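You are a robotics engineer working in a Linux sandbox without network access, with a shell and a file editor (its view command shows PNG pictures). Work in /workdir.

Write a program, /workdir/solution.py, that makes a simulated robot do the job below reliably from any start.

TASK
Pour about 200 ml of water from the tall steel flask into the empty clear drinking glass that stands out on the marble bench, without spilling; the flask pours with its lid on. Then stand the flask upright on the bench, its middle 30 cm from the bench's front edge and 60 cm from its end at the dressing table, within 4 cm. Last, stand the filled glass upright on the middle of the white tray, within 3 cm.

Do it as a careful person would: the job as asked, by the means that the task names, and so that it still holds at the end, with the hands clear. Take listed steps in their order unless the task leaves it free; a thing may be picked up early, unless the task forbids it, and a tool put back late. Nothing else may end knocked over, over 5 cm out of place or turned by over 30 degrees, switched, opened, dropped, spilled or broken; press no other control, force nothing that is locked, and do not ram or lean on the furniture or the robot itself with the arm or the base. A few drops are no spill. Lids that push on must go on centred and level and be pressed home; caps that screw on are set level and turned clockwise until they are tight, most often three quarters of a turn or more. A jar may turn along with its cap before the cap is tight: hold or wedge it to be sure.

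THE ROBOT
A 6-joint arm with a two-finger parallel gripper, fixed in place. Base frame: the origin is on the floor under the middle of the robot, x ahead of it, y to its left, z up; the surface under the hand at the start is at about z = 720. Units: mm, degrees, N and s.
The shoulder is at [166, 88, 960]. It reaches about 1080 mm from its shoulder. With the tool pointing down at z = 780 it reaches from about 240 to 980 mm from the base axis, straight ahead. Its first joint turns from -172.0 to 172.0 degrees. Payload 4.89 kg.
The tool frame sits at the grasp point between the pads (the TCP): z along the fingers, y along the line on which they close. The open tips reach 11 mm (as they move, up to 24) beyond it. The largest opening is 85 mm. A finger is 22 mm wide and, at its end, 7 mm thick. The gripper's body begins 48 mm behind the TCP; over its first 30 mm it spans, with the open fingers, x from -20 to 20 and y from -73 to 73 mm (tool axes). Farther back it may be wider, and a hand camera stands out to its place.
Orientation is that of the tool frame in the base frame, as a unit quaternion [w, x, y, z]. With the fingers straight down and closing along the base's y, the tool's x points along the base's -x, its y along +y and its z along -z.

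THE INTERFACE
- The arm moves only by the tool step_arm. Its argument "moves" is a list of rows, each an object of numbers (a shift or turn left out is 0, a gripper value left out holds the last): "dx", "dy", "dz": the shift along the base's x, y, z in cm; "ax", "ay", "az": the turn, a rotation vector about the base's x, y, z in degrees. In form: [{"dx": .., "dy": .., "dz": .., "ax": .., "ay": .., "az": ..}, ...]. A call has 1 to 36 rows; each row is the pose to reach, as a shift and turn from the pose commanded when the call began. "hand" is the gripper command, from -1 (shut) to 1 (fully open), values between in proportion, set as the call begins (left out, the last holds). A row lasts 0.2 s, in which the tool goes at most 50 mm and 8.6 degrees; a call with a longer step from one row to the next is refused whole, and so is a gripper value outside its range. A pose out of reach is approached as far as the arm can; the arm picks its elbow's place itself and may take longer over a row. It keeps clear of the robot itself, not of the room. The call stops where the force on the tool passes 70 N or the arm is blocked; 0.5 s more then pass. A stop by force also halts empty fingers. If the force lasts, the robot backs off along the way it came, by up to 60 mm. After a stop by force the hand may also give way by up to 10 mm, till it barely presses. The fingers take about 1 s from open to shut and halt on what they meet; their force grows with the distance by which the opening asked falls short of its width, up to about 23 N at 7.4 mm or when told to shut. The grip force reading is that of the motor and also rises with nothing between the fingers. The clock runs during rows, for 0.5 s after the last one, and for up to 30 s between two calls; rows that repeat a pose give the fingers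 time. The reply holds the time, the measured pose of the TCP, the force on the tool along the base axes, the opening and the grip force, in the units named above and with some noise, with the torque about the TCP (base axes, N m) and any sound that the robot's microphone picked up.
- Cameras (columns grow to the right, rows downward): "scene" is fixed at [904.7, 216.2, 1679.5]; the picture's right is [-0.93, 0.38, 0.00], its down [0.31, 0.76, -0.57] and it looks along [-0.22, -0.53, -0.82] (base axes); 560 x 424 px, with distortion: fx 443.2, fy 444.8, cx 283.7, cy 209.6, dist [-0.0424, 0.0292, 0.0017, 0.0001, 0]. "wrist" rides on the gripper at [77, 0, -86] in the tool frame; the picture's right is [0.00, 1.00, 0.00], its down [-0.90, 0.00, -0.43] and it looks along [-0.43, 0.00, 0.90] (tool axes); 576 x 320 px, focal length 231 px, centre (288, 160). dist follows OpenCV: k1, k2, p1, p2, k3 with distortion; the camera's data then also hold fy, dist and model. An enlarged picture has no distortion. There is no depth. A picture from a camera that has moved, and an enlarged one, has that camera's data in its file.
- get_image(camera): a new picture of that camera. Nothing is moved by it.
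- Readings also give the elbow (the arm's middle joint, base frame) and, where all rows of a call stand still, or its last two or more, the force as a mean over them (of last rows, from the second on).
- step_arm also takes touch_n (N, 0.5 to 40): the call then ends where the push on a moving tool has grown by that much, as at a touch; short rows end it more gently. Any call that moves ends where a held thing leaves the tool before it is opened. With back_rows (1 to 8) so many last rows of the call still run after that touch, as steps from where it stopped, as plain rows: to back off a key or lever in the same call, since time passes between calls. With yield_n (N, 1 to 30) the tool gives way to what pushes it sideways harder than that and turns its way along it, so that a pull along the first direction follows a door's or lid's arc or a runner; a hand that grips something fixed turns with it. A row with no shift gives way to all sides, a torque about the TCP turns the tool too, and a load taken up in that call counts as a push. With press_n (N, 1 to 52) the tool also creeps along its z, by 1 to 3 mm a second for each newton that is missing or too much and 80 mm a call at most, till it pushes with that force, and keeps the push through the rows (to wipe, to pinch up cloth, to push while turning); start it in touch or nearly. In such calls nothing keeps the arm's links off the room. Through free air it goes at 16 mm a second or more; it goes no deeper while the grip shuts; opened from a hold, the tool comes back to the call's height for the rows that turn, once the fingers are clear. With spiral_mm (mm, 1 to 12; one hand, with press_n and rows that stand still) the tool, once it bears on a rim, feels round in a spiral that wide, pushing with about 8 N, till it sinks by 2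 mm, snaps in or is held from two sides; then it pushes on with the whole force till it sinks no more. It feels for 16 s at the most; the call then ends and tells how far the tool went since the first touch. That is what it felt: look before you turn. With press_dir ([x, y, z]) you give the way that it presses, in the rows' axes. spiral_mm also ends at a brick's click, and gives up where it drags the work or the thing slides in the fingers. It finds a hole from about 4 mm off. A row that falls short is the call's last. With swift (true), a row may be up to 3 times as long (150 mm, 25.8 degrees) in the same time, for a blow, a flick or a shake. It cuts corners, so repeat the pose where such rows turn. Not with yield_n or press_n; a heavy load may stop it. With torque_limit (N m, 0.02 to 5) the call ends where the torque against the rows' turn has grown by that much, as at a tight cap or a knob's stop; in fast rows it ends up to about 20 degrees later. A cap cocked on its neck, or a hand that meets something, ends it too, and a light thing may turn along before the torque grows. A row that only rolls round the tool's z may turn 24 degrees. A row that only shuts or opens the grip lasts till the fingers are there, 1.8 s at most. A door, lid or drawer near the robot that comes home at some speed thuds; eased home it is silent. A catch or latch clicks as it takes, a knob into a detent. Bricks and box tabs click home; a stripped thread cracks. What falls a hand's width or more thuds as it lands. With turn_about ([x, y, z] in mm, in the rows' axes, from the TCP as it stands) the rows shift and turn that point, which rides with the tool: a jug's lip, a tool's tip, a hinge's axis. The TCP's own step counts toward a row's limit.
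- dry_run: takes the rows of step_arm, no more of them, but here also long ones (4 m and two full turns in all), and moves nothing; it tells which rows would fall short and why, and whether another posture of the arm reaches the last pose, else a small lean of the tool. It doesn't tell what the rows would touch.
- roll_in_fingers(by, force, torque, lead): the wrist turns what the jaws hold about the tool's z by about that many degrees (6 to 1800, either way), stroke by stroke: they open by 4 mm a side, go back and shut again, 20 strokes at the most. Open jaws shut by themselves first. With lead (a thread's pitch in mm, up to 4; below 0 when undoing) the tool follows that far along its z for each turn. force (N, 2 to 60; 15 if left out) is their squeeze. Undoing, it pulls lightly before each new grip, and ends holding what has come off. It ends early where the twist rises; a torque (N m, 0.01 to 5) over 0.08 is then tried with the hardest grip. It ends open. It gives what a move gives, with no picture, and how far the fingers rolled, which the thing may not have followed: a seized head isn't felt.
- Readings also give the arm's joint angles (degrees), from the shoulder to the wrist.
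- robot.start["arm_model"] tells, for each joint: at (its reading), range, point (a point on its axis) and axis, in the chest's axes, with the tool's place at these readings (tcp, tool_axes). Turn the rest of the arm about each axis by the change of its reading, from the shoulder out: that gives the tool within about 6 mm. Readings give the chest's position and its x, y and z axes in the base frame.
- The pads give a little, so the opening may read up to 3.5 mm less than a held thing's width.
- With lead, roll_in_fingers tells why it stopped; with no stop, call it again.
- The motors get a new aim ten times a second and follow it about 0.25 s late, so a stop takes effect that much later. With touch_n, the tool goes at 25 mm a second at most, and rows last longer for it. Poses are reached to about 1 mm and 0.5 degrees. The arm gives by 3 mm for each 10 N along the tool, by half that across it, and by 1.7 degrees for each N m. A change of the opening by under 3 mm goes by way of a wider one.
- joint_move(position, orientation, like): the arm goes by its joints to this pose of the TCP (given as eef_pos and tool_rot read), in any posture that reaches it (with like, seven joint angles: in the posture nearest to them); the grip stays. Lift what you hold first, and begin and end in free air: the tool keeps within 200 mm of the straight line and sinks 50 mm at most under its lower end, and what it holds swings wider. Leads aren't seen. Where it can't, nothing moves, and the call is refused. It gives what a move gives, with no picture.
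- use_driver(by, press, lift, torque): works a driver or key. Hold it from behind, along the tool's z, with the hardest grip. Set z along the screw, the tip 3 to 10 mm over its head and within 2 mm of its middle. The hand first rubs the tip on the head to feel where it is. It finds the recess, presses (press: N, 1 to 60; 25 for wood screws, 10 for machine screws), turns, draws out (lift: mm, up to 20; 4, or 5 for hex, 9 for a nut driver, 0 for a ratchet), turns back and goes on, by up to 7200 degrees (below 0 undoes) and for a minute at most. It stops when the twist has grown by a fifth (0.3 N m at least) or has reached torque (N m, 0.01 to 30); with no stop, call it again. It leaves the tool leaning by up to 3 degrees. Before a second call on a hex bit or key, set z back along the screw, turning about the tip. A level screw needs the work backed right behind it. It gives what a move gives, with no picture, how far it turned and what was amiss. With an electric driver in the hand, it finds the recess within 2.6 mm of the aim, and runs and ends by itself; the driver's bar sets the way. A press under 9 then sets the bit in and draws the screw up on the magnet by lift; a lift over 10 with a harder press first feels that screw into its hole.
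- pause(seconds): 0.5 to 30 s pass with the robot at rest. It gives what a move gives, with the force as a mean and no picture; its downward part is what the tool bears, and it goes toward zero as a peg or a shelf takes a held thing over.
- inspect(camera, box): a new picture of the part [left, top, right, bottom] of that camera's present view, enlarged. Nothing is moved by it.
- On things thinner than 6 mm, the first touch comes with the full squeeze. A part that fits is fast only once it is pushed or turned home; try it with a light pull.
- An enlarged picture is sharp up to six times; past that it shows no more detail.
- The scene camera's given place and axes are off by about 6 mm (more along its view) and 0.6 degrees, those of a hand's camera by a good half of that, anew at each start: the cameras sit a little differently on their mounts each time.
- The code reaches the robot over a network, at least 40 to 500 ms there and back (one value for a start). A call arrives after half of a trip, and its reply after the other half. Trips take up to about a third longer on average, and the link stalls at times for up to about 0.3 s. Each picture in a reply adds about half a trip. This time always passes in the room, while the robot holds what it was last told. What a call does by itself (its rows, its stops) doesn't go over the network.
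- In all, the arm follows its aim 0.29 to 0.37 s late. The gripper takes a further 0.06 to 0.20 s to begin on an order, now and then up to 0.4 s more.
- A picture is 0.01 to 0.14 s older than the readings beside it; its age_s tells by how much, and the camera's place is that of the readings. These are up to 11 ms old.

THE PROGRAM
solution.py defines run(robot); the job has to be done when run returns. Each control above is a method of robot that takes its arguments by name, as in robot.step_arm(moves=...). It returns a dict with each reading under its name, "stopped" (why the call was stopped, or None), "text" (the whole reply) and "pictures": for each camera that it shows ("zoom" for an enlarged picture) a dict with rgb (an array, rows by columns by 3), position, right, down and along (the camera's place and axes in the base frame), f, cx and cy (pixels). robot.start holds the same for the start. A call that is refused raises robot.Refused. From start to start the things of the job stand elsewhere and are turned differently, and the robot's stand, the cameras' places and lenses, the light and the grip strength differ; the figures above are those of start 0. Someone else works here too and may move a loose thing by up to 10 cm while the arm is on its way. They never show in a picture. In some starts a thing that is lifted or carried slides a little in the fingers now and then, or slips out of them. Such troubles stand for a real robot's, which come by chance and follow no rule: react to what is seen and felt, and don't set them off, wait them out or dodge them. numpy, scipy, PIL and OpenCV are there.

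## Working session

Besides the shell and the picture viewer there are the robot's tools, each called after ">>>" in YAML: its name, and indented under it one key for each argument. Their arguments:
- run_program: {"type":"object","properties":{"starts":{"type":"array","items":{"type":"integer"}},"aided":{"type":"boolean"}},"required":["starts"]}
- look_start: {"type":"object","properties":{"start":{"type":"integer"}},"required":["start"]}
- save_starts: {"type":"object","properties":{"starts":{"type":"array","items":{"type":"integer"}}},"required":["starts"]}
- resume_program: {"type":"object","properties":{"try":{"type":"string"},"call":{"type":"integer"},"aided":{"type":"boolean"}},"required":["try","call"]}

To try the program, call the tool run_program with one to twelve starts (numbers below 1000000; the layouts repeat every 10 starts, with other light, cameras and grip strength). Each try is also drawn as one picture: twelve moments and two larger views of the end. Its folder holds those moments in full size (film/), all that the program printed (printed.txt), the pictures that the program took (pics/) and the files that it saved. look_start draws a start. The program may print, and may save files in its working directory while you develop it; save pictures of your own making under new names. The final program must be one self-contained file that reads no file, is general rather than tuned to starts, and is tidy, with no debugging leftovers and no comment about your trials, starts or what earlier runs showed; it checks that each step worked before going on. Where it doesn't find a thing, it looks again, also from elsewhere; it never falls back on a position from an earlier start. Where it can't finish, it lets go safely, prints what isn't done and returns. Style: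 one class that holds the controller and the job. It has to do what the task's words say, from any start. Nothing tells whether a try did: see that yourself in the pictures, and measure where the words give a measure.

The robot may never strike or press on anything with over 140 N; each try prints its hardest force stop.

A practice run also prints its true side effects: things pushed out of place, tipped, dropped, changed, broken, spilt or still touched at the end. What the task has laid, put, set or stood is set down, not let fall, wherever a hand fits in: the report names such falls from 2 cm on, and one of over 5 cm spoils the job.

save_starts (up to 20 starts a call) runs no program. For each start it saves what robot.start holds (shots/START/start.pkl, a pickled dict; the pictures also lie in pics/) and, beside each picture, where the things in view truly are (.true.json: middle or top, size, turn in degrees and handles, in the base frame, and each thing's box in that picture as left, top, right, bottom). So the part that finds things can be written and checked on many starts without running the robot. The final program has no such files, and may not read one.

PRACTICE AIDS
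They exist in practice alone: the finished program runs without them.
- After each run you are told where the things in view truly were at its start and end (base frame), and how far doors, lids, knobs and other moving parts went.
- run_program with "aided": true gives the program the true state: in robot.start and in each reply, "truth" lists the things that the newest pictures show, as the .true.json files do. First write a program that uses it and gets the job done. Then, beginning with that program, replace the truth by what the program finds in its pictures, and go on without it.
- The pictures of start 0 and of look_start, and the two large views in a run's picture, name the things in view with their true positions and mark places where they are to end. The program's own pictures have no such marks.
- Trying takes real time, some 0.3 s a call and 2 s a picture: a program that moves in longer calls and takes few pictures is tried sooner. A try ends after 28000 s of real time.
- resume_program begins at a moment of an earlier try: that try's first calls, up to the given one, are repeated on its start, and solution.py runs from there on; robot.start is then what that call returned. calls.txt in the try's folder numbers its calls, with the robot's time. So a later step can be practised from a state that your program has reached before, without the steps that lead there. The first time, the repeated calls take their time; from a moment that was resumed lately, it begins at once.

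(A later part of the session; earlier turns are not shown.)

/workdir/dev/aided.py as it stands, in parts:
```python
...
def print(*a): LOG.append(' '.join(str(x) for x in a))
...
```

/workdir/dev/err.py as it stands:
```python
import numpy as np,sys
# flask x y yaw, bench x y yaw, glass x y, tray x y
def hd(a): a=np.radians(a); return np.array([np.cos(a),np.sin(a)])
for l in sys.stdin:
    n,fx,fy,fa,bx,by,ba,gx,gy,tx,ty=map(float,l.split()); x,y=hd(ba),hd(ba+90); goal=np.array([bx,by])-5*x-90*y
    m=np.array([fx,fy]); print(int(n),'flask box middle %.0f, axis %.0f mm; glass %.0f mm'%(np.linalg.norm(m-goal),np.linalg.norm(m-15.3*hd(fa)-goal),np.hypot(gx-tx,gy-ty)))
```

>>> run_program:
  starts: [122,123,124,125,126,127,128,129,130,131]

```text
start 122: the program ran to its end; ended at 502 s after 181 calls; force stops 0; side effects: none; picture: runs/061_start122/film.png
truly, at the start (base frame, mm): steel flask middle [533.0, -567.0, 866.0], turned 136.0 degrees; drinking glass middle [629.0, -124.0, 786.0], turned -145.0 degrees; marble bench top [534.0, -456.0, 720.0], turned -135.0 degrees; white tray middle [838.0, -262.0, 729.0], turned 31.0 degrees; flask lid middle [544.0, -578.0, 1012.0], turned 136.0 degrees
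truly, at the end (base frame, mm): steel flask middle [465.0, -384.0, 866.0], turned -154.0 degrees; drinking glass middle [837.0, -263.0, 790.0], turned -155.0 degrees; marble bench top [534.0, -456.0, 720.0], turned -135.0 degrees; white tray middle [838.0, -262.0, 729.0], turned 31.0 degrees; flask lid middle [478.0, -377.0, 1012.0], turned -154.0 degrees
Done: 197 ml poured, the flask at its place, the glass on the tray.

start 123: the program ran to its end; ended at 453 s after 157 calls; force stops 0; side effects: none; picture: runs/061_start123/film.png
truly, at the start (base frame, mm): steel flask middle [636.0, -682.0, 866.0], turned -170.0 degrees; drinking glass middle [660.0, -290.0, 786.0], turned 6.0 degrees; marble bench top [605.0, -527.0, 720.0], turned -135.0 degrees; white tray middle [998.0, -433.0, 729.0], turned -150.0 degrees
truly, at the end (base frame, mm): steel flask middle [533.0, -469.0, 866.0], turned -112.0 degrees; drinking glass middle [997.0, -433.0, 790.0], turned 16.0 degrees; marble bench top [605.0, -527.0, 720.0], turned -135.0 degrees; white tray middle [998.0, -433.0, 729.0], turned -150.0 degrees; flask lid middle [539.0, -454.0, 1012.0], turned -112.0 degrees
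Done: 204 ml poured, the flask at its place, the glass on the tray.

start 124: the program ran to its end; ended at 456 s after 182 calls; force stops 0; side effects: none; picture: runs/061_start124/film.png
truly, at the start (base frame, mm): steel flask middle [828.0, -388.0, 866.0], turned -124.0 degrees; drinking glass middle [530.0, -164.0, 786.0], turned 93.0 degrees; marble bench top [700.0, -395.0, 720.0], turned -90.0 degrees; white tray middle [907.0, 67.0, 729.0], turned -10.0 degrees; right dressing table drawer middle [732.0, 590.0, 946.0], slid to 0.0 (shut 0.0, open 280.0)
truly, at the end (base frame, mm): steel flask middle [608.0, -402.0, 866.0], turned -99.0 degrees; drinking glass middle [910.0, 69.0, 790.0], turned 133.0 degrees; marble bench top [700.0, -395.0, 720.0], turned -90.0 degrees; white tray middle [907.0, 67.0, 729.0], turned -10.0 degrees
truly, parts that move: right dressing table drawer slides from 0 (shut) to 280 (open) mm: 0 at the start, 0 to 0 on the way, 0 at the end
Done: 199 ml poured, the flask at its place, the glass on the tray.

start 125: the program ran to its end; ended at 503 s after 208 calls; force stops 0; side effects: none; picture: runs/061_start125/film.png
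truly, at the start (base frame, mm): steel flask middle [871.0, -251.0, 866.0], turned 156.0 degrees; drinking glass middle [478.0, -28.0, 786.0], turned 171.0 degrees; marble bench top [600.0, -295.0, 720.0], turned -90.0 degrees; white tray middle [821.0, 78.0, 729.0], turned -147.0 degrees; flask lid middle [885.0, -257.0, 1012.0], turned 156.0 degrees
truly, at the end (base frame, mm): steel flask middle [502.0, -294.0, 866.0], turned 174.0 degrees; drinking glass middle [823.0, 77.0, 790.0], turned 121.0 degrees; white tray middle [821.0, 78.0, 729.0], turned -147.0 degrees; flask lid middle [517.0, -295.0, 1012.0], turned 174.0 degrees
Done: 199 ml poured, the flask at its place, the glass on the tray.

start 126: the program ran to its end; ended at 534 s after 215 calls; force stops 0; side effects: none; picture: runs/061_start126/film.png
truly, at the start (base frame, mm): steel flask middle [824.0, -569.0, 866.0], turned -75.0 degrees; drinking glass middle [660.0, -117.0, 786.0], turned 101.0 degrees; marble bench top [605.0, -456.0, 720.0], turned -135.0 degrees; white tray middle [933.0, -270.0, 729.0], turned -131.0 degrees
truly, at the end (base frame, mm): steel flask middle [536.0, -401.0, 866.0], turned -117.0 degrees; drinking glass middle [931.0, -270.0, 790.0], turned 84.0 degrees; marble bench top [605.0, -456.0, 720.0], turned -135.0 degrees; white tray middle [933.0, -270.0, 729.0], turned -131.0 degrees; flask lid middle [543.0, -387.0, 1012.0], turned -117.0 degrees
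Done: 192 ml poured, the flask at its place, the glass on the tray.

start 127: the program ran to its end; ended at 569 s after 193 calls; force stops 0; side effects: none; picture: runs/061_start127/film.png
truly, at the start (base frame, mm): steel flask middle [809.0, -357.0, 866.0], turned 138.0 degrees; drinking glass middle [507.0, 8.0, 786.0], turned 13.0 degrees; marble bench top [650.0, -245.0, 720.0], turned -90.0 degrees; white tray middle [910.0, 171.0, 729.0], turned -62.0 degrees
truly, at the end (base frame, mm): steel flask middle [552.0, -247.0, 866.0], turned 172.0 degrees; drinking glass middle [908.0, 171.0, 790.0], turned 21.0 degrees; marble bench top [650.0, -245.0, 720.0], turned -90.0 degrees; white tray middle [910.0, 171.0, 729.0], turned -62.0 degrees; flask lid middle [567.0, -249.0, 1012.0], turned 172.0 degrees
Done: 186 ml poured, the flask at its place, the glass on the tray.

start 128: the program ran to its end; ended at 438 s after 158 calls; force stops 0; side effects: none; picture: runs/061_start128/film.png
truly, at the start (base frame, mm): steel flask middle [473.0, -631.0, 866.0], turned -119.0 degrees; drinking glass middle [671.0, -227.0, 786.0], turned 104.0 degrees; marble bench top [569.0, -562.0, 720.0], turned -135.0 degrees; white tray middle [945.0, -237.0, 729.0], turned -134.0 degrees; flask lid middle [481.0, -618.0, 1012.0], turned -119.0 degrees
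truly, at the end (base frame, mm): steel flask middle [499.0, -494.0, 866.0], turned -134.0 degrees; drinking glass middle [945.0, -236.0, 790.0], turned 95.0 degrees; white tray middle [945.0, -237.0, 729.0], turned -134.0 degrees; flask lid middle [509.0, -483.0, 1012.0], turned -134.0 degrees
Done: 195 ml poured, the flask at its place, the glass on the tray.

start 129: the program ran to its end; ended at 453 s after 172 calls; force stops 0; side effects: none; picture: runs/061_start129/film.png
truly, at the start (base frame, mm): steel flask middle [879.0, 211.0, 866.0], turned 124.0 degrees; drinking glass middle [607.0, 185.0, 786.0], turned 94.0 degrees; marble bench top [845.0, 145.0, 720.0], turned -45.0 degrees; white tray middle [700.0, 557.0, 729.0], turned -83.0 degrees
truly, at the end (base frame, mm): steel flask middle [769.0, 90.0, 866.0], turned 114.0 degrees; drinking glass middle [697.0, 559.0, 790.0], turned 94.0 degrees; marble bench top [845.0, 145.0, 720.0], turned -45.0 degrees; white tray middle [700.0, 557.0, 729.0], turned -83.0 degrees
Done: 210 ml poured, the flask at its place, the glass on the tray.

start 130: the program ran to its end; ended at 450 s after 180 calls; force stops 0; side effects: none; picture: runs/061_start130/film.png
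truly, at the start (base frame, mm): steel flask middle [631.0, -515.0, 866.0], turned 167.0 degrees; drinking glass middle [739.0, -122.0, 786.0], turned -9.0 degrees; marble bench top [605.0, -456.0, 720.0], turned -135.0 degrees; white tray middle [1027.0, -339.0, 729.0], turned -152.0 degrees
truly, at the end (base frame, mm): steel flask middle [534.0, -393.0, 866.0], turned -115.0 degrees; drinking glass middle [1029.0, -338.0, 790.0], turned -29.0 degrees; marble bench top [605.0, -456.0, 720.0], turned -135.0 degrees; white tray middle [1027.0, -338.0, 729.0], turned -152.0 degrees; flask lid middle [540.0, -379.0, 1012.0], turned -115.0 degrees
Done: 213 ml poured, the flask at its place, the glass on the tray.

start 131: the program ran to its end; ended at 531 s after 194 calls; force stops 0; side effects: none; picture: runs/061_start131/film.png
truly, at the start (base frame, mm): steel flask middle [605.0, -434.0, 866.0], turned 165.0 degrees; drinking glass middle [698.0, -145.0, 786.0], turned 58.0 degrees; marble bench top [569.0, -562.0, 720.0], turned -135.0 degrees; white tray middle [879.0, -300.0, 729.0], turned -134.0 degrees; flask lid middle [620.0, -438.0, 1012.0], turned 165.0 degrees
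truly, at the end (base frame, mm): steel flask middle [498.0, -504.0, 866.0], turned -137.0 degrees; drinking glass middle [879.0, -301.0, 790.0], turned 48.0 degrees; marble bench top [569.0, -562.0, 720.0], turned -135.0 degrees; white tray middle [879.0, -300.0, 729.0], turned -134.0 degrees; flask lid middle [510.0, -493.0, 1012.0], turned -137.0 degrees
truly, parts that move: top chest drawer slides from 0 (shut) to 343 (open) mm: 0 at the start, 0 to 0 on the way, 0 at the end
Done: 201 ml poured, the flask at its place, the glass on the tray.
```

```bash
cd /workdir/dev; python err.py <<E
122 465 -384 -154 534 -456 -135 837 -263 838 -262
123 533 -469 -112 605 -527 -135 997 -433 998 -433
124 608 -402 -99 700 -395 -90 910 69 907 67
125 502 -294 174 600 -295 -90 823 77 821 78
126 536 -401 -117 605 -456 -135 931 -270 933 -270
127 552 -247 172 650 -245 -90 908 171 910 171
128 499 -494 -134 569 -562 -135 945 -236 945 -237
129 769 90 114 845 145 -45 697 559 700 557
130 534 -393 -115 605 -456 -135 1029 -338 1027 -338
131 498 -504 -137 569 -562 -135 879 -301 879 -300
E
cat > lifts.py <<'E'
import glob,sys,numpy as np
for f in sorted(sum((glob.glob(f'../runs/{p}*/calls.txt') for p in sys.argv[1:]),[])):
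    R=[l.split() for l in open(f) if l[:1].isdigit()]
    t=np.array([float(r[1]) for r in R]); d=np.diff(t,prepend=0)
    print(f.split('/')[2],'lifts at calls',[int(r[0]) for r,x in zip(R,d) if r[3]=='pause' and 2.3<x<3.0])
E
python lifts.py 060_start32[17] 061
```

```text
122 flask box middle 10, axis 13 mm; glass 1 mm
123 flask box middle 15, axis 8 mm; glass 1 mm
124 flask box middle 12, axis 3 mm; glass 4 mm
125 flask box middle 9, axis 9 mm; glass 2 mm
126 flask box middle 15, axis 2 mm; glass 2 mm
127 flask box middle 11, axis 12 mm; glass 2 mm
128 flask box middle 10, axis 12 mm; glass 1 mm
129 flask box middle 10, axis 9 mm; glass 4 mm
130 flask box middle 12, axis 11 mm; glass 2 mm
131 flask box middle 14, axis 1 mm; glass 1 mm
060_start321 lifts at calls [57, 139, 190]
060_start327 lifts at calls [34, 124, 161]
061_start122 lifts at calls [57, 143]
061_start123 lifts at calls [34, 85, 116]
061_start124 lifts at calls [42, 134]
061_start125 lifts at calls [56, 135]
061_start126 lifts at calls [76, 174]
061_start127 lifts at calls [34, 146]
061_start128 lifts at calls [36, 122]
061_start129 lifts at calls [48, 130]
061_start130 lifts at calls [57, 139]
061_start131 lifts at calls [59, 157]
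```

View /workdir/runs/061_start125/film.png

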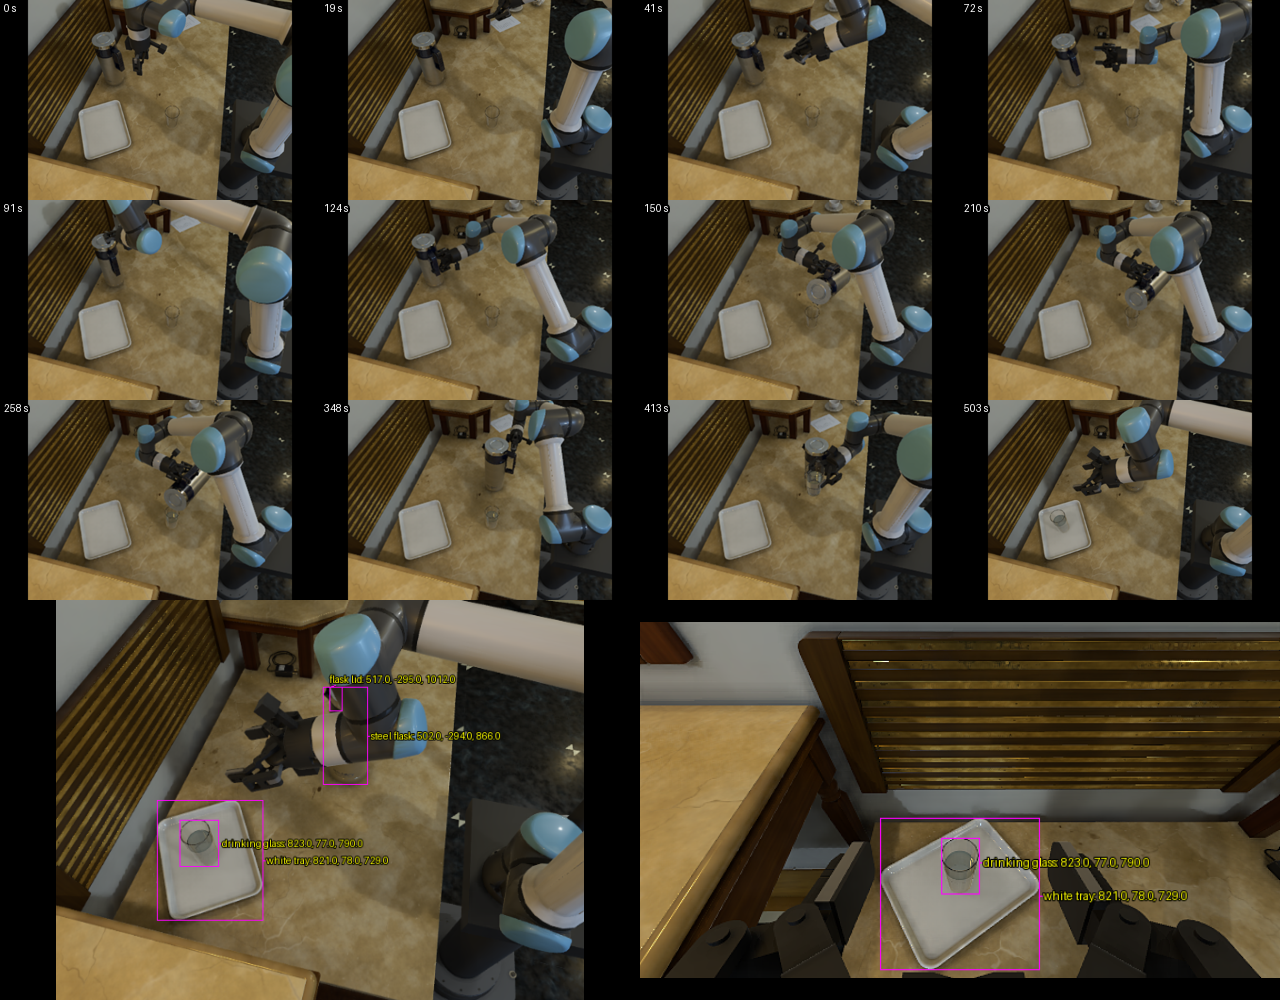

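>>> run_program:
  starts: [132,133,134,135,136,137,138,139,140,141]

```text
start 132: the program ran to its end; ended at 438 s after 169 calls; force stops 0; side effects: none; picture: runs/062_start132/film.png
truly, at the start (base frame, mm): steel flask middle [533.0, -567.0, 866.0], turned 136.0 degrees; drinking glass middle [629.0, -124.0, 786.0], turned -145.0 degrees; marble bench top [534.0, -456.0, 720.0], turned -135.0 degrees; white tray middle [838.0, -262.0, 729.0], turned 31.0 degrees
truly, at the end (base frame, mm): steel flask middle [462.0, -389.0, 866.0], turned -156.0 degrees; drinking glass middle [841.0, -260.0, 790.0], turned -154.0 degrees; marble bench top [534.0, -456.0, 720.0], turned -135.0 degrees; white tray middle [838.0, -262.0, 729.0], turned 31.0 degrees; flask lid middle [477.0, -383.0, 1012.0], turned -156.0 degrees
Done: 198 ml poured, the flask at its place, the glass on the tray.

start 133: the program ran to its end; ended at 478 s after 164 calls; force stops 0; side effects: none; picture: runs/062_start133/film.png
truly, at the start (base frame, mm): steel flask middle [636.0, -682.0, 866.0], turned -170.0 degrees; drinking glass middle [660.0, -290.0, 786.0], turned 6.0 degrees; marble bench top [605.0, -527.0, 720.0], turned -135.0 degrees; white tray middle [998.0, -433.0, 729.0], turned -150.0 degrees
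truly, at the end (base frame, mm): steel flask middle [531.0, -467.0, 866.0], turned -114.0 degrees; drinking glass middle [998.0, -432.0, 790.0], turned 26.0 degrees; marble bench top [605.0, -527.0, 720.0], turned -135.0 degrees; white tray middle [998.0, -433.0, 729.0], turned -150.0 degrees; flask lid middle [537.0, -453.0, 1012.0], turned -114.0 degrees
Done: 205 ml poured, the flask at its place, the glass on the tray.

start 134: the program ran to its end; ended at 497 s after 173 calls; force stops 0; side effects: none; picture: runs/062_start134/film.png
truly, at the start (base frame, mm): steel flask middle [828.0, -388.0, 866.0], turned -124.0 degrees; drinking glass middle [530.0, -164.0, 786.0], turned 93.0 degrees; marble bench top [700.0, -395.0, 720.0], turned -90.0 degrees; white tray middle [907.0, 67.0, 729.0], turned -10.0 degrees
truly, at the end (base frame, mm): steel flask middle [608.0, -407.0, 866.0], turned -98.0 degrees; drinking glass middle [909.0, 71.0, 790.0], turned 135.0 degrees; marble bench top [700.0, -395.0, 720.0], turned -90.0 degrees; white tray middle [907.0, 67.0, 729.0], turned -10.0 degrees
Done: 199 ml poured, the flask at its place, the glass on the tray.

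start 135: the program ran to its end; ended at 637 s after 222 calls; force stops 0; side effects: none; picture: runs/062_start135/film.png
truly, at the start (base frame, mm): steel flask middle [871.0, -251.0, 866.0], turned 156.0 degrees; drinking glass middle [478.0, -28.0, 786.0], turned 171.0 degrees; marble bench top [600.0, -295.0, 720.0], turned -90.0 degrees; white tray middle [821.0, 78.0, 729.0], turned -147.0 degrees; flask lid middle [885.0, -257.0, 1012.0], turned 156.0 degrees
truly, at the end (base frame, mm): steel flask middle [523.0, -284.0, 866.0], turned 36.0 degrees; drinking glass middle [819.0, 82.0, 790.0], turned 99.0 degrees; marble bench top [600.0, -295.0, 720.0], turned -90.0 degrees; white tray middle [821.0, 78.0, 729.0], turned -147.0 degrees; flask lid middle [511.0, -293.0, 1012.0], turned 36.0 degrees
Done: 194 ml poured, the flask at its place, the glass on the tray.

start 136: the program ran to its end; ended at 523 s after 210 calls; force stops 0; side effects: none; picture: runs/062_start136/film.png
truly, at the start (base frame, mm): steel flask middle [824.0, -569.0, 866.0], turned -75.0 degrees; drinking glass middle [660.0, -117.0, 786.0], turned 101.0 degrees; marble bench top [605.0, -456.0, 720.0], turned -135.0 degrees; white tray middle [933.0, -270.0, 729.0], turned -131.0 degrees; flask lid middle [820.0, -554.0, 1012.0], turned -75.0 degrees
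truly, at the end (base frame, mm): steel flask middle [539.0, -404.0, 866.0], turned -118.0 degrees; drinking glass middle [934.0, -271.0, 790.0], turned 81.0 degrees; marble bench top [605.0, -456.0, 720.0], turned -135.0 degrees; white tray middle [933.0, -270.0, 729.0], turned -131.0 degrees; flask lid middle [546.0, -390.0, 1012.0], turned -118.0 degrees
Done: 196 ml poured, the flask at its place, the glass on the tray.

start 137: the program ran to its end; ended at 421 s after 160 calls; force stops 0; side effects: none; picture: runs/062_start137/film.png
truly, at the start (base frame, mm): steel flask middle [809.0, -357.0, 866.0], turned 138.0 degrees; drinking glass middle [507.0, 8.0, 786.0], turned 13.0 degrees; marble bench top [650.0, -245.0, 720.0], turned -90.0 degrees; white tray middle [910.0, 171.0, 729.0], turned -62.0 degrees
truly, at the end (base frame, mm): steel flask middle [550.0, -244.0, 866.0], turned 175.0 degrees; drinking glass middle [910.0, 169.0, 790.0], turned 21.0 degrees; marble bench top [650.0, -245.0, 720.0], turned -90.0 degrees; white tray middle [910.0, 171.0, 729.0], turned -62.0 degrees; flask lid middle [565.0, -245.0, 1012.0], turned 175.0 degrees
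Done: 192 ml poured, the flask at its place, the glass on the tray.

start 138: the program ran to its end; ended at 703 s after 270 calls; force stops 0; side effects: none; picture: runs/062_start138/film.png
truly, at the start (base frame, mm): steel flask middle [473.0, -631.0, 866.0], turned -119.0 degrees; drinking glass middle [671.0, -227.0, 786.0], turned 104.0 degrees; marble bench top [569.0, -562.0, 720.0], turned -135.0 degrees; white tray middle [945.0, -237.0, 729.0], turned -134.0 degrees; flask lid middle [481.0, -618.0, 1012.0], turned -119.0 degrees
truly, at the end (base frame, mm): steel flask middle [504.0, -488.0, 866.0], turned -134.0 degrees; drinking glass middle [947.0, -241.0, 790.0], turned 114.0 degrees; marble bench top [569.0, -562.0, 720.0], turned -135.0 degrees; white tray middle [945.0, -237.0, 729.0], turned -134.0 degrees
truly, parts that move: middle chest drawer slides from 0 (shut) to 343 (open) mm: 0 at the start, 0 to 0 on the way, 0 at the end
Done: 203 ml poured, the flask at its place, the glass on the tray.

start 139: the program ran to its end; ended at 516 s after 174 calls; force stops 0; side effects: none; picture: runs/062_start139/film.png
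truly, at the start (base frame, mm): steel flask middle [879.0, 212.0, 866.0], turned 125.0 degrees; drinking glass middle [607.0, 185.0, 786.0], turned 94.0 degrees; marble bench top [845.0, 145.0, 720.0], turned -45.0 degrees; white tray middle [700.0, 557.0, 729.0], turned -83.0 degrees
truly, at the end (base frame, mm): steel flask middle [760.0, 86.0, 866.0], turned 177.0 degrees; drinking glass middle [701.0, 556.0, 790.0], turned 94.0 degrees; white tray middle [700.0, 557.0, 729.0], turned -83.0 degrees; flask lid middle [775.0, 86.0, 1012.0], turned 177.0 degrees
Done: 204 ml poured, the flask at its place, the glass on the tray.

start 140: the program ran to its end; ended at 509 s after 187 calls; force stops 0; side effects: none; picture: runs/062_start140/film.png
truly, at the start (base frame, mm): steel flask middle [631.0, -515.0, 866.0], turned 167.0 degrees; drinking glass middle [739.0, -122.0, 786.0], turned -9.0 degrees; marble bench top [605.0, -456.0, 720.0], turned -135.0 degrees; white tray middle [1027.0, -339.0, 729.0], turned -152.0 degrees; flask lid middle [646.0, -519.0, 1012.0], turned 167.0 degrees
truly, at the end (base frame, mm): steel flask middle [534.0, -397.0, 866.0], turned -114.0 degrees; drinking glass middle [1029.0, -337.0, 790.0], turned -29.0 degrees; marble bench top [605.0, -456.0, 720.0], turned -135.0 degrees; white tray middle [1027.0, -339.0, 729.0], turned -152.0 degrees; flask lid middle [541.0, -383.0, 1012.0], turned -114.0 degrees
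Done: 196 ml poured, the flask at its place, the glass on the tray.

start 141: the program ran to its end; ended at 522 s after 187 calls; force stops 0; side effects: none; picture: runs/062_start141/film.png
truly, at the start (base frame, mm): steel flask middle [605.0, -434.0, 866.0], turned 165.0 degrees; drinking glass middle [698.0, -145.0, 786.0], turned 58.0 degrees; marble bench top [569.0, -562.0, 720.0], turned -135.0 degrees; white tray middle [879.0, -300.0, 729.0], turned -134.0 degrees; flask lid middle [620.0, -438.0, 1012.0], turned 165.0 degrees
truly, at the end (base frame, mm): steel flask middle [494.0, -498.0, 866.0], turned -134.0 degrees; drinking glass middle [883.0, -298.0, 790.0], turned 47.0 degrees; marble bench top [569.0, -562.0, 720.0], turned -135.0 degrees; white tray middle [879.0, -300.0, 729.0], turned -134.0 degrees; flask lid middle [504.0, -487.0, 1012.0], turned -134.0 degrees
Done: 203 ml poured, the flask at its place, the glass on the tray.
```

```bash
cd /workdir/dev; python lifts.py 062; sed -n 78,94p ../runs/061_start123/calls.txt | tr '\n' '|'
```

```text
062_start132 lifts at calls [57, 131]
062_start133 lifts at calls [34, 123]
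062_start134 lifts at calls [34, 97, 128]
062_start135 lifts at calls [64, 178]
062_start136 lifts at calls [79, 169]
062_start137 lifts at calls [34, 113]
062_start138 lifts at calls [34, 120, 157, 195, 232]
062_start139 lifts at calls [129, 152]
062_start140 lifts at calls [60, 146]
062_start141 lifts at calls [57, 149]
78 280.1 s step_arm|79 283.8 s step_arm|80 284.2 s get_image|81 284.8 s inspect|82 293.6 s step_arm|83 293.9 s get_image|84 294.5 s inspect|85 296.8 s pause|86 298.2 s step_arm|87 304.0 s step_arm|88 305.9 s pause|89 308.9 s step_arm|90 310.3 s step_arm|91 312.1 s pause|92 313.3 s step_arm|93 315.2 s pause|94 316.4 s step_arm|
```

```bash
cd /workdir; cmp solution.py dev/solution_v061.py && cmp solution.py runs/062_start141/solution.py && echo "solution.py is the tested file"; cd dev; python err.py <<E
132 462 -389 -156 534 -456 -135 841 -260 838 -262
133 531 -467 -114 605 -527 -135 998 -432 998 -433
134 608 -407 -98 700 -395 -90 909 71 907 67
135 523 -284 36 600 -295 -90 819 82 821 78
136 539 -404 -118 605 -456 -135 934 -271 933 -270
137 550 -244 175 650 -245 -90 910 169 910 171
138 504 -488 -134 569 -562 -135 947 -241 945 -237
139 760 86 177 845 145 -45 701 556 700 557
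140 534 -397 -114 605 -456 -135 1029 -337 1027 -339
141 494 -498 -134 569 -562 -135 883 -298 879 -300
E
cd ../runs; awk '$1>=116 && $1<=256 {printf "%s %s %s|", $1,$2,substr($4,1,4)}' 062_start138/calls.txt | fold -w 220; echo; echo 134; awk '$1>=93 && $1<=101 {printf "%s %s %s|", $1,$2,substr($4,1,4)}' 062_start134/calls.txt; echo; echo 139;  awk '$1>=124 && $1<=156 {printf "%s %s %s|", $1,$2,substr($4,1,4)}' 062_start139/calls.txt
```

```text
solution.py is the tested file
132 flask box middle 12, axis 6 mm; glass 4 mm
133 flask box middle 16, axis 10 mm; glass 1 mm
134 flask box middle 17, axis 2 mm; glass 4 mm
135 flask box middle 14, axis 3 mm; glass 4 mm
136 flask box middle 16, axis 2 mm; glass 1 mm
137 flask box middle 11, axis 7 mm; glass 2 mm
138 flask box middle 8, axis 19 mm; glass 4 mm
139 flask box middle 18, axis 3 mm; glass 1 mm
140 flask box middle 14, axis 7 mm; glass 3 mm
141 flask box middle 15, axis 9 mm; glass 4 mm
116 369.1 step|117 374.5 step|118 377.5 step|119 381.5 step|120 384.4 paus|121 386.2 paus|122 387.6 step|123 389.4 paus|124 390.6 step|125 392.4 paus|126 395.7 step|127 396.9 step|128 398.7 paus|129 406.5 step|130 409.1 
step|131 410.7 step|132 413.5 step|133 413.9 get_|134 414.4 insp|135 416.4 step|136 418.6 step|137 421.4 step|138 421.7 get_|139 422.2 insp|140 423.0 get_|141 423.5 insp|142 426.7 step|143 428.5 step|144 430.5 step|145 4
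30.9 get_|146 431.4 insp|147 442.7 step|148 443.0 get_|149 443.5 insp|150 446.0 step|151 446.3 get_|152 446.8 insp|153 450.6 step|154 456.0 step|155 459.0 step|156 462.2 step|157 465.0 paus|158 466.8 step|159 468.5 step|
160 471.0 step|161 472.8 paus|162 475.6 step|163 476.8 step|164 478.6 paus|165 486.4 step|166 489.1 step|167 490.7 step|168 493.5 step|169 493.8 get_|170 494.3 insp|171 496.3 step|172 499.1 step|173 501.9 step|174 502.3 
get_|175 502.8 insp|176 503.6 get_|177 504.1 insp|178 504.8 get_|179 505.3 insp|180 508.6 step|181 510.5 step|182 514.3 step|183 514.6 get_|184 515.1 insp|185 526.4 step|186 526.8 get_|187 527.3 insp|188 529.6 step|189 5
29.9 get_|190 530.5 insp|191 534.1 step|192 539.5 step|193 542.5 step|194 545.8 step|195 548.6 paus|196 550.4 paus|197 554.4 step|198 556.3 paus|199 557.5 step|200 559.3 paus|201 562.5 step|202 563.7 step|203 565.6 paus|
204 573.4 step|205 576.2 step|206 577.8 step|207 580.6 step|208 580.9 get_|209 581.4 insp|210 583.5 step|211 585.6 step|212 588.4 step|213 588.8 get_|214 589.3 insp|215 590.0 get_|216 590.6 insp|217 593.8 step|218 595.6 
step|219 597.2 step|220 597.5 get_|221 598.1 insp|222 609.4 step|223 609.7 get_|224 610.3 insp|225 612.6 step|226 613.0 get_|227 613.5 insp|228 617.2 step|229 622.6 step|230 625.6 step|231 628.8 step|232 631.7 paus|233 6
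33.6 step|234 635.6 step|235 637.4 step|236 639.4 step|237 641.2 step|238 643.2 step|239 644.8 step|240 646.6 step|241 648.4 step|242 650.2 step|243 652.2 step|244 654.2 step|245 656.2 step|246 656.5 get_|247 657.1 insp|
248 659.2 paus|249 664.9 step|250 666.8 paus|251 668.1 step|252 670.0 paus|253 673.6 step|254 674.8 step|255 676.7 paus|256 684.5 step|
134
93 324.2 insp|94 333.0 step|95 333.4 get_|96 333.9 insp|97 336.2 paus|98 338.0 step|99 343.9 step|100 345.7 paus|101 349.1 step|
139
124 409.4 insp|125 413.2 step|126 418.6 step|127 421.6 step|128 424.9 step|129 427.8 paus|130 429.8 step|131 431.7 step|132 433.7 step|133 436.2 step|134 438.0 step|135 439.9 step|136 441.7 step|137 444.2 step|138 446.1 step|139 447.9 step|140 449.8 step|141 452.2 step|142 454.1 step|143 456.0 step|144 458.0 step|145 460.4 step|146 462.3 step|147 464.2 step|148 466.1 step|149 468.0 step|150 468.6 get_|151 469.2 insp|152 471.6 paus|153 476.7 step|154 478.6 paus|155 479.9 step|156 481.9 paus|
```

View /workdir/runs/062_start138/film.png

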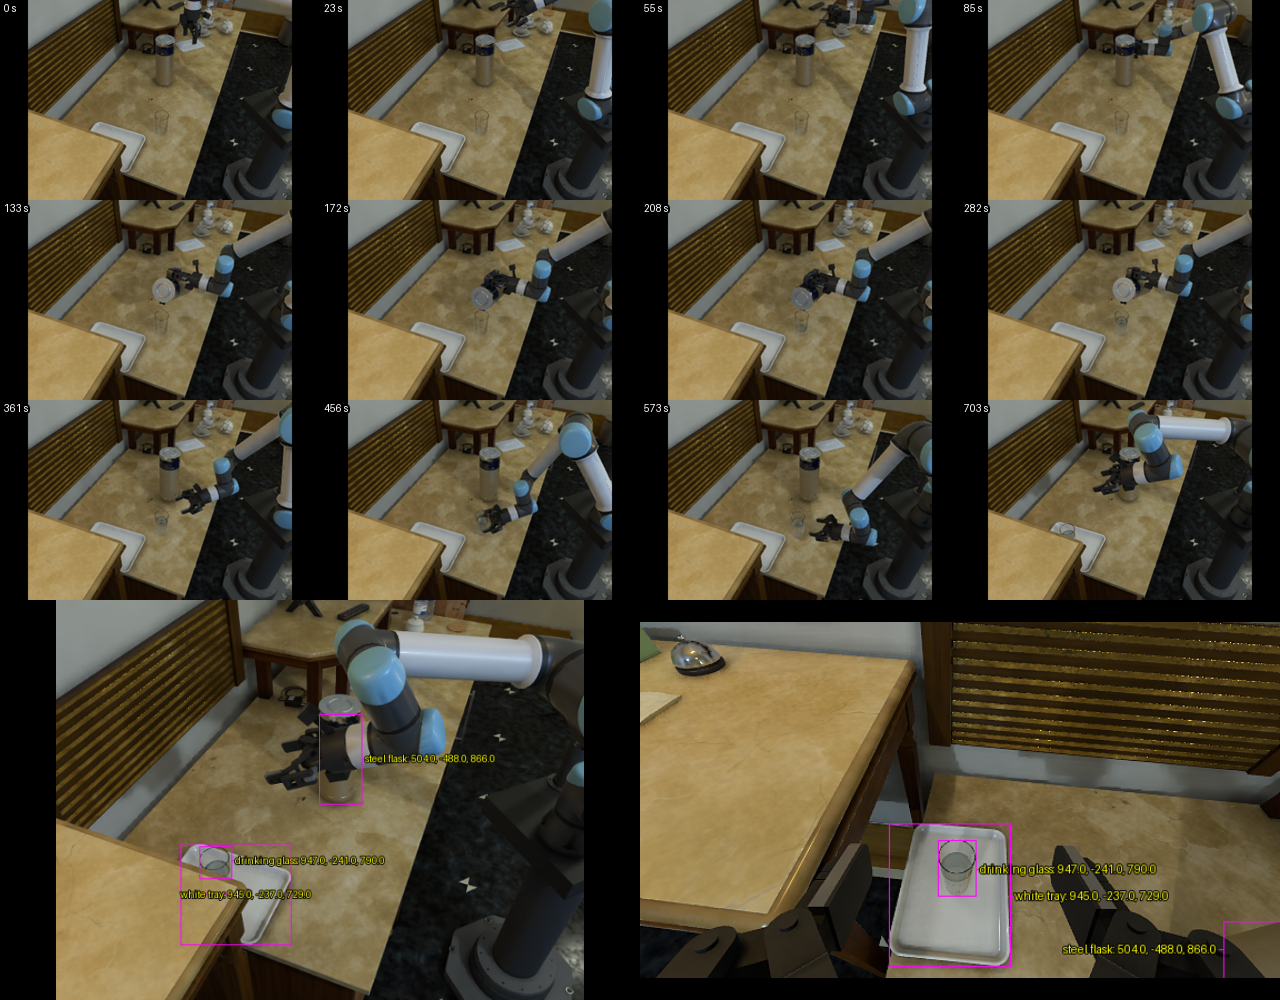

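```bash
cd /workdir; cat > solution.py <<E
def run(robot): print('width', robot.start['grip_width'], 'force', robot.start.get('mean force', robot.start['contact_force']), 'z', robot.start['eef_pos'][2])
E
```

```text
(no output)
```

>>> resume_program:
  try: "062_start138"
  call: 118

```text
start 138: the program ran to its end; ended at 378 s after 0 calls; force stops 0; side effects: glass is still touched; picture: runs/063_start138/film.png
truly, at the start (base frame, mm): steel flask middle [473.0, -631.0, 866.0], turned -119.0 degrees; drinking glass middle [671.0, -227.0, 786.0], turned 104.0 degrees; marble bench top [569.0, -562.0, 720.0], turned -135.0 degrees; white tray middle [945.0, -237.0, 729.0], turned -134.0 degrees; flask lid middle [481.0, -618.0, 1012.0], turned -119.0 degrees
truly, at the end (base frame, mm): steel flask middle [504.0, -488.0, 866.0], turned -134.0 degrees; drinking glass middle [671.0, -226.0, 786.0], turned 105.0 degrees; marble bench top [569.0, -562.0, 720.0], turned -135.0 degrees; white tray middle [945.0, -237.0, 729.0], turned -134.0 degrees; flask lid middle [515.0, -477.0, 1012.0], turned -134.0 degrees; middle chest drawer middle [614.0, -262.0, 357.0], slid to 0.0 (shut 0.0, open 343.0)
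truly, parts that move: middle chest drawer slides from 0 (shut) to 343 (open) mm: 0 at the start, 0 to 0 on the way, 0 at the end
width 64.2 force [-0.15, -0.27, 0.07] z 783.6
```

>>> resume_program:
  try: "062_start138"
  call: 120

```text
start 138: the program ran to its end; ended at 384 s after 0 calls; force stops 0; side effects: glass is still touched; picture: runs/064_start138/film.png
truly, at the start (base frame, mm): steel flask middle [473.0, -631.0, 866.0], turned -119.0 degrees; drinking glass middle [671.0, -227.0, 786.0], turned 104.0 degrees; marble bench top [569.0, -562.0, 720.0], turned -135.0 degrees; white tray middle [945.0, -237.0, 729.0], turned -134.0 degrees; flask lid middle [481.0, -618.0, 1012.0], turned -119.0 degrees
truly, at the end (base frame, mm): steel flask middle [504.0, -488.0, 866.0], turned -134.0 degrees; drinking glass middle [671.0, -227.0, 819.0], turned 105.0 degrees; marble bench top [569.0, -562.0, 720.0], turned -135.0 degrees; white tray middle [945.0, -237.0, 729.0], turned -134.0 degrees; flask lid middle [515.0, -477.0, 1012.0], turned -134.0 degrees
truly, parts that move: middle chest drawer slides from 0 (shut) to 343 (open) mm: 0 at the start, 0 to 0 on the way, 0 at the end
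width 64.2 force [-0.03, -0.18, -4.11] z 816.0
```

>>> resume_program:
  try: "062_start138"
  call: 159

```text
start 138: the program ran to its end; ended at 473 s after 0 calls; force stops 0; side effects: glass is still touched; picture: runs/065_start138/film.png
truly, at the start (base frame, mm): steel flask middle [473.0, -631.0, 866.0], turned -119.0 degrees; drinking glass middle [671.0, -227.0, 786.0], turned 104.0 degrees; marble bench top [569.0, -562.0, 720.0], turned -135.0 degrees; white tray middle [945.0, -237.0, 729.0], turned -134.0 degrees; flask lid middle [481.0, -618.0, 1012.0], turned -119.0 degrees
truly, at the end (base frame, mm): steel flask middle [504.0, -488.0, 866.0], turned -134.0 degrees; drinking glass middle [706.0, -228.0, 795.0], turned 105.0 degrees; marble bench top [569.0, -562.0, 720.0], turned -135.0 degrees; white tray middle [945.0, -237.0, 729.0], turned -134.0 degrees; flask lid middle [515.0, -477.0, 1012.0], turned -134.0 degrees; middle chest drawer middle [614.0, -262.0, 357.0], slid to 0.0 (shut 0.0, open 343.0)
truly, parts that move: middle chest drawer slides from 0 (shut) to 343 (open) mm: 0 at the start, 0 to 0 on the way, 0 at the end
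width 62.9 force [0.3, -1.0, -4.0] z 782.7
```

>>> resume_program:
  try: "062_start138"
  call: 195

```text
start 138: the program ran to its end; ended at 553 s after 0 calls; force stops 0; side effects: glass is still touched; picture: runs/066_start138/film.png
truly, at the start (base frame, mm): steel flask middle [473.0, -631.0, 866.0], turned -119.0 degrees; drinking glass middle [671.0, -227.0, 786.0], turned 104.0 degrees; marble bench top [569.0, -562.0, 720.0], turned -135.0 degrees; white tray middle [945.0, -237.0, 729.0], turned -134.0 degrees; flask lid middle [481.0, -618.0, 1012.0], turned -119.0 degrees
truly, at the end (base frame, mm): steel flask middle [504.0, -488.0, 866.0], turned -134.0 degrees; drinking glass middle [706.0, -231.0, 818.0], turned 104.0 degrees; marble bench top [569.0, -562.0, 720.0], turned -135.0 degrees; white tray middle [945.0, -237.0, 729.0], turned -134.0 degrees; flask lid middle [515.0, -477.0, 1012.0], turned -134.0 degrees; middle chest drawer middle [614.0, -262.0, 357.0], slid to 0.0 (shut 0.0, open 343.0)
truly, parts that move: middle chest drawer slides from 0 (shut) to 343 (open) mm: 0 at the start, 0 to 0 on the way, 0 at the end
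width 61.0 force [-0.03, -0.18, -4.11] z 783.1
```

```bash
cd /workdir; cp dev/solution_v061.py solution.py; cmp solution.py runs/062_start141/solution.py && echo "solution.py is the tested file"; wc -l solution.py
```

```text
solution.py is the tested file
1219 solution.py
```

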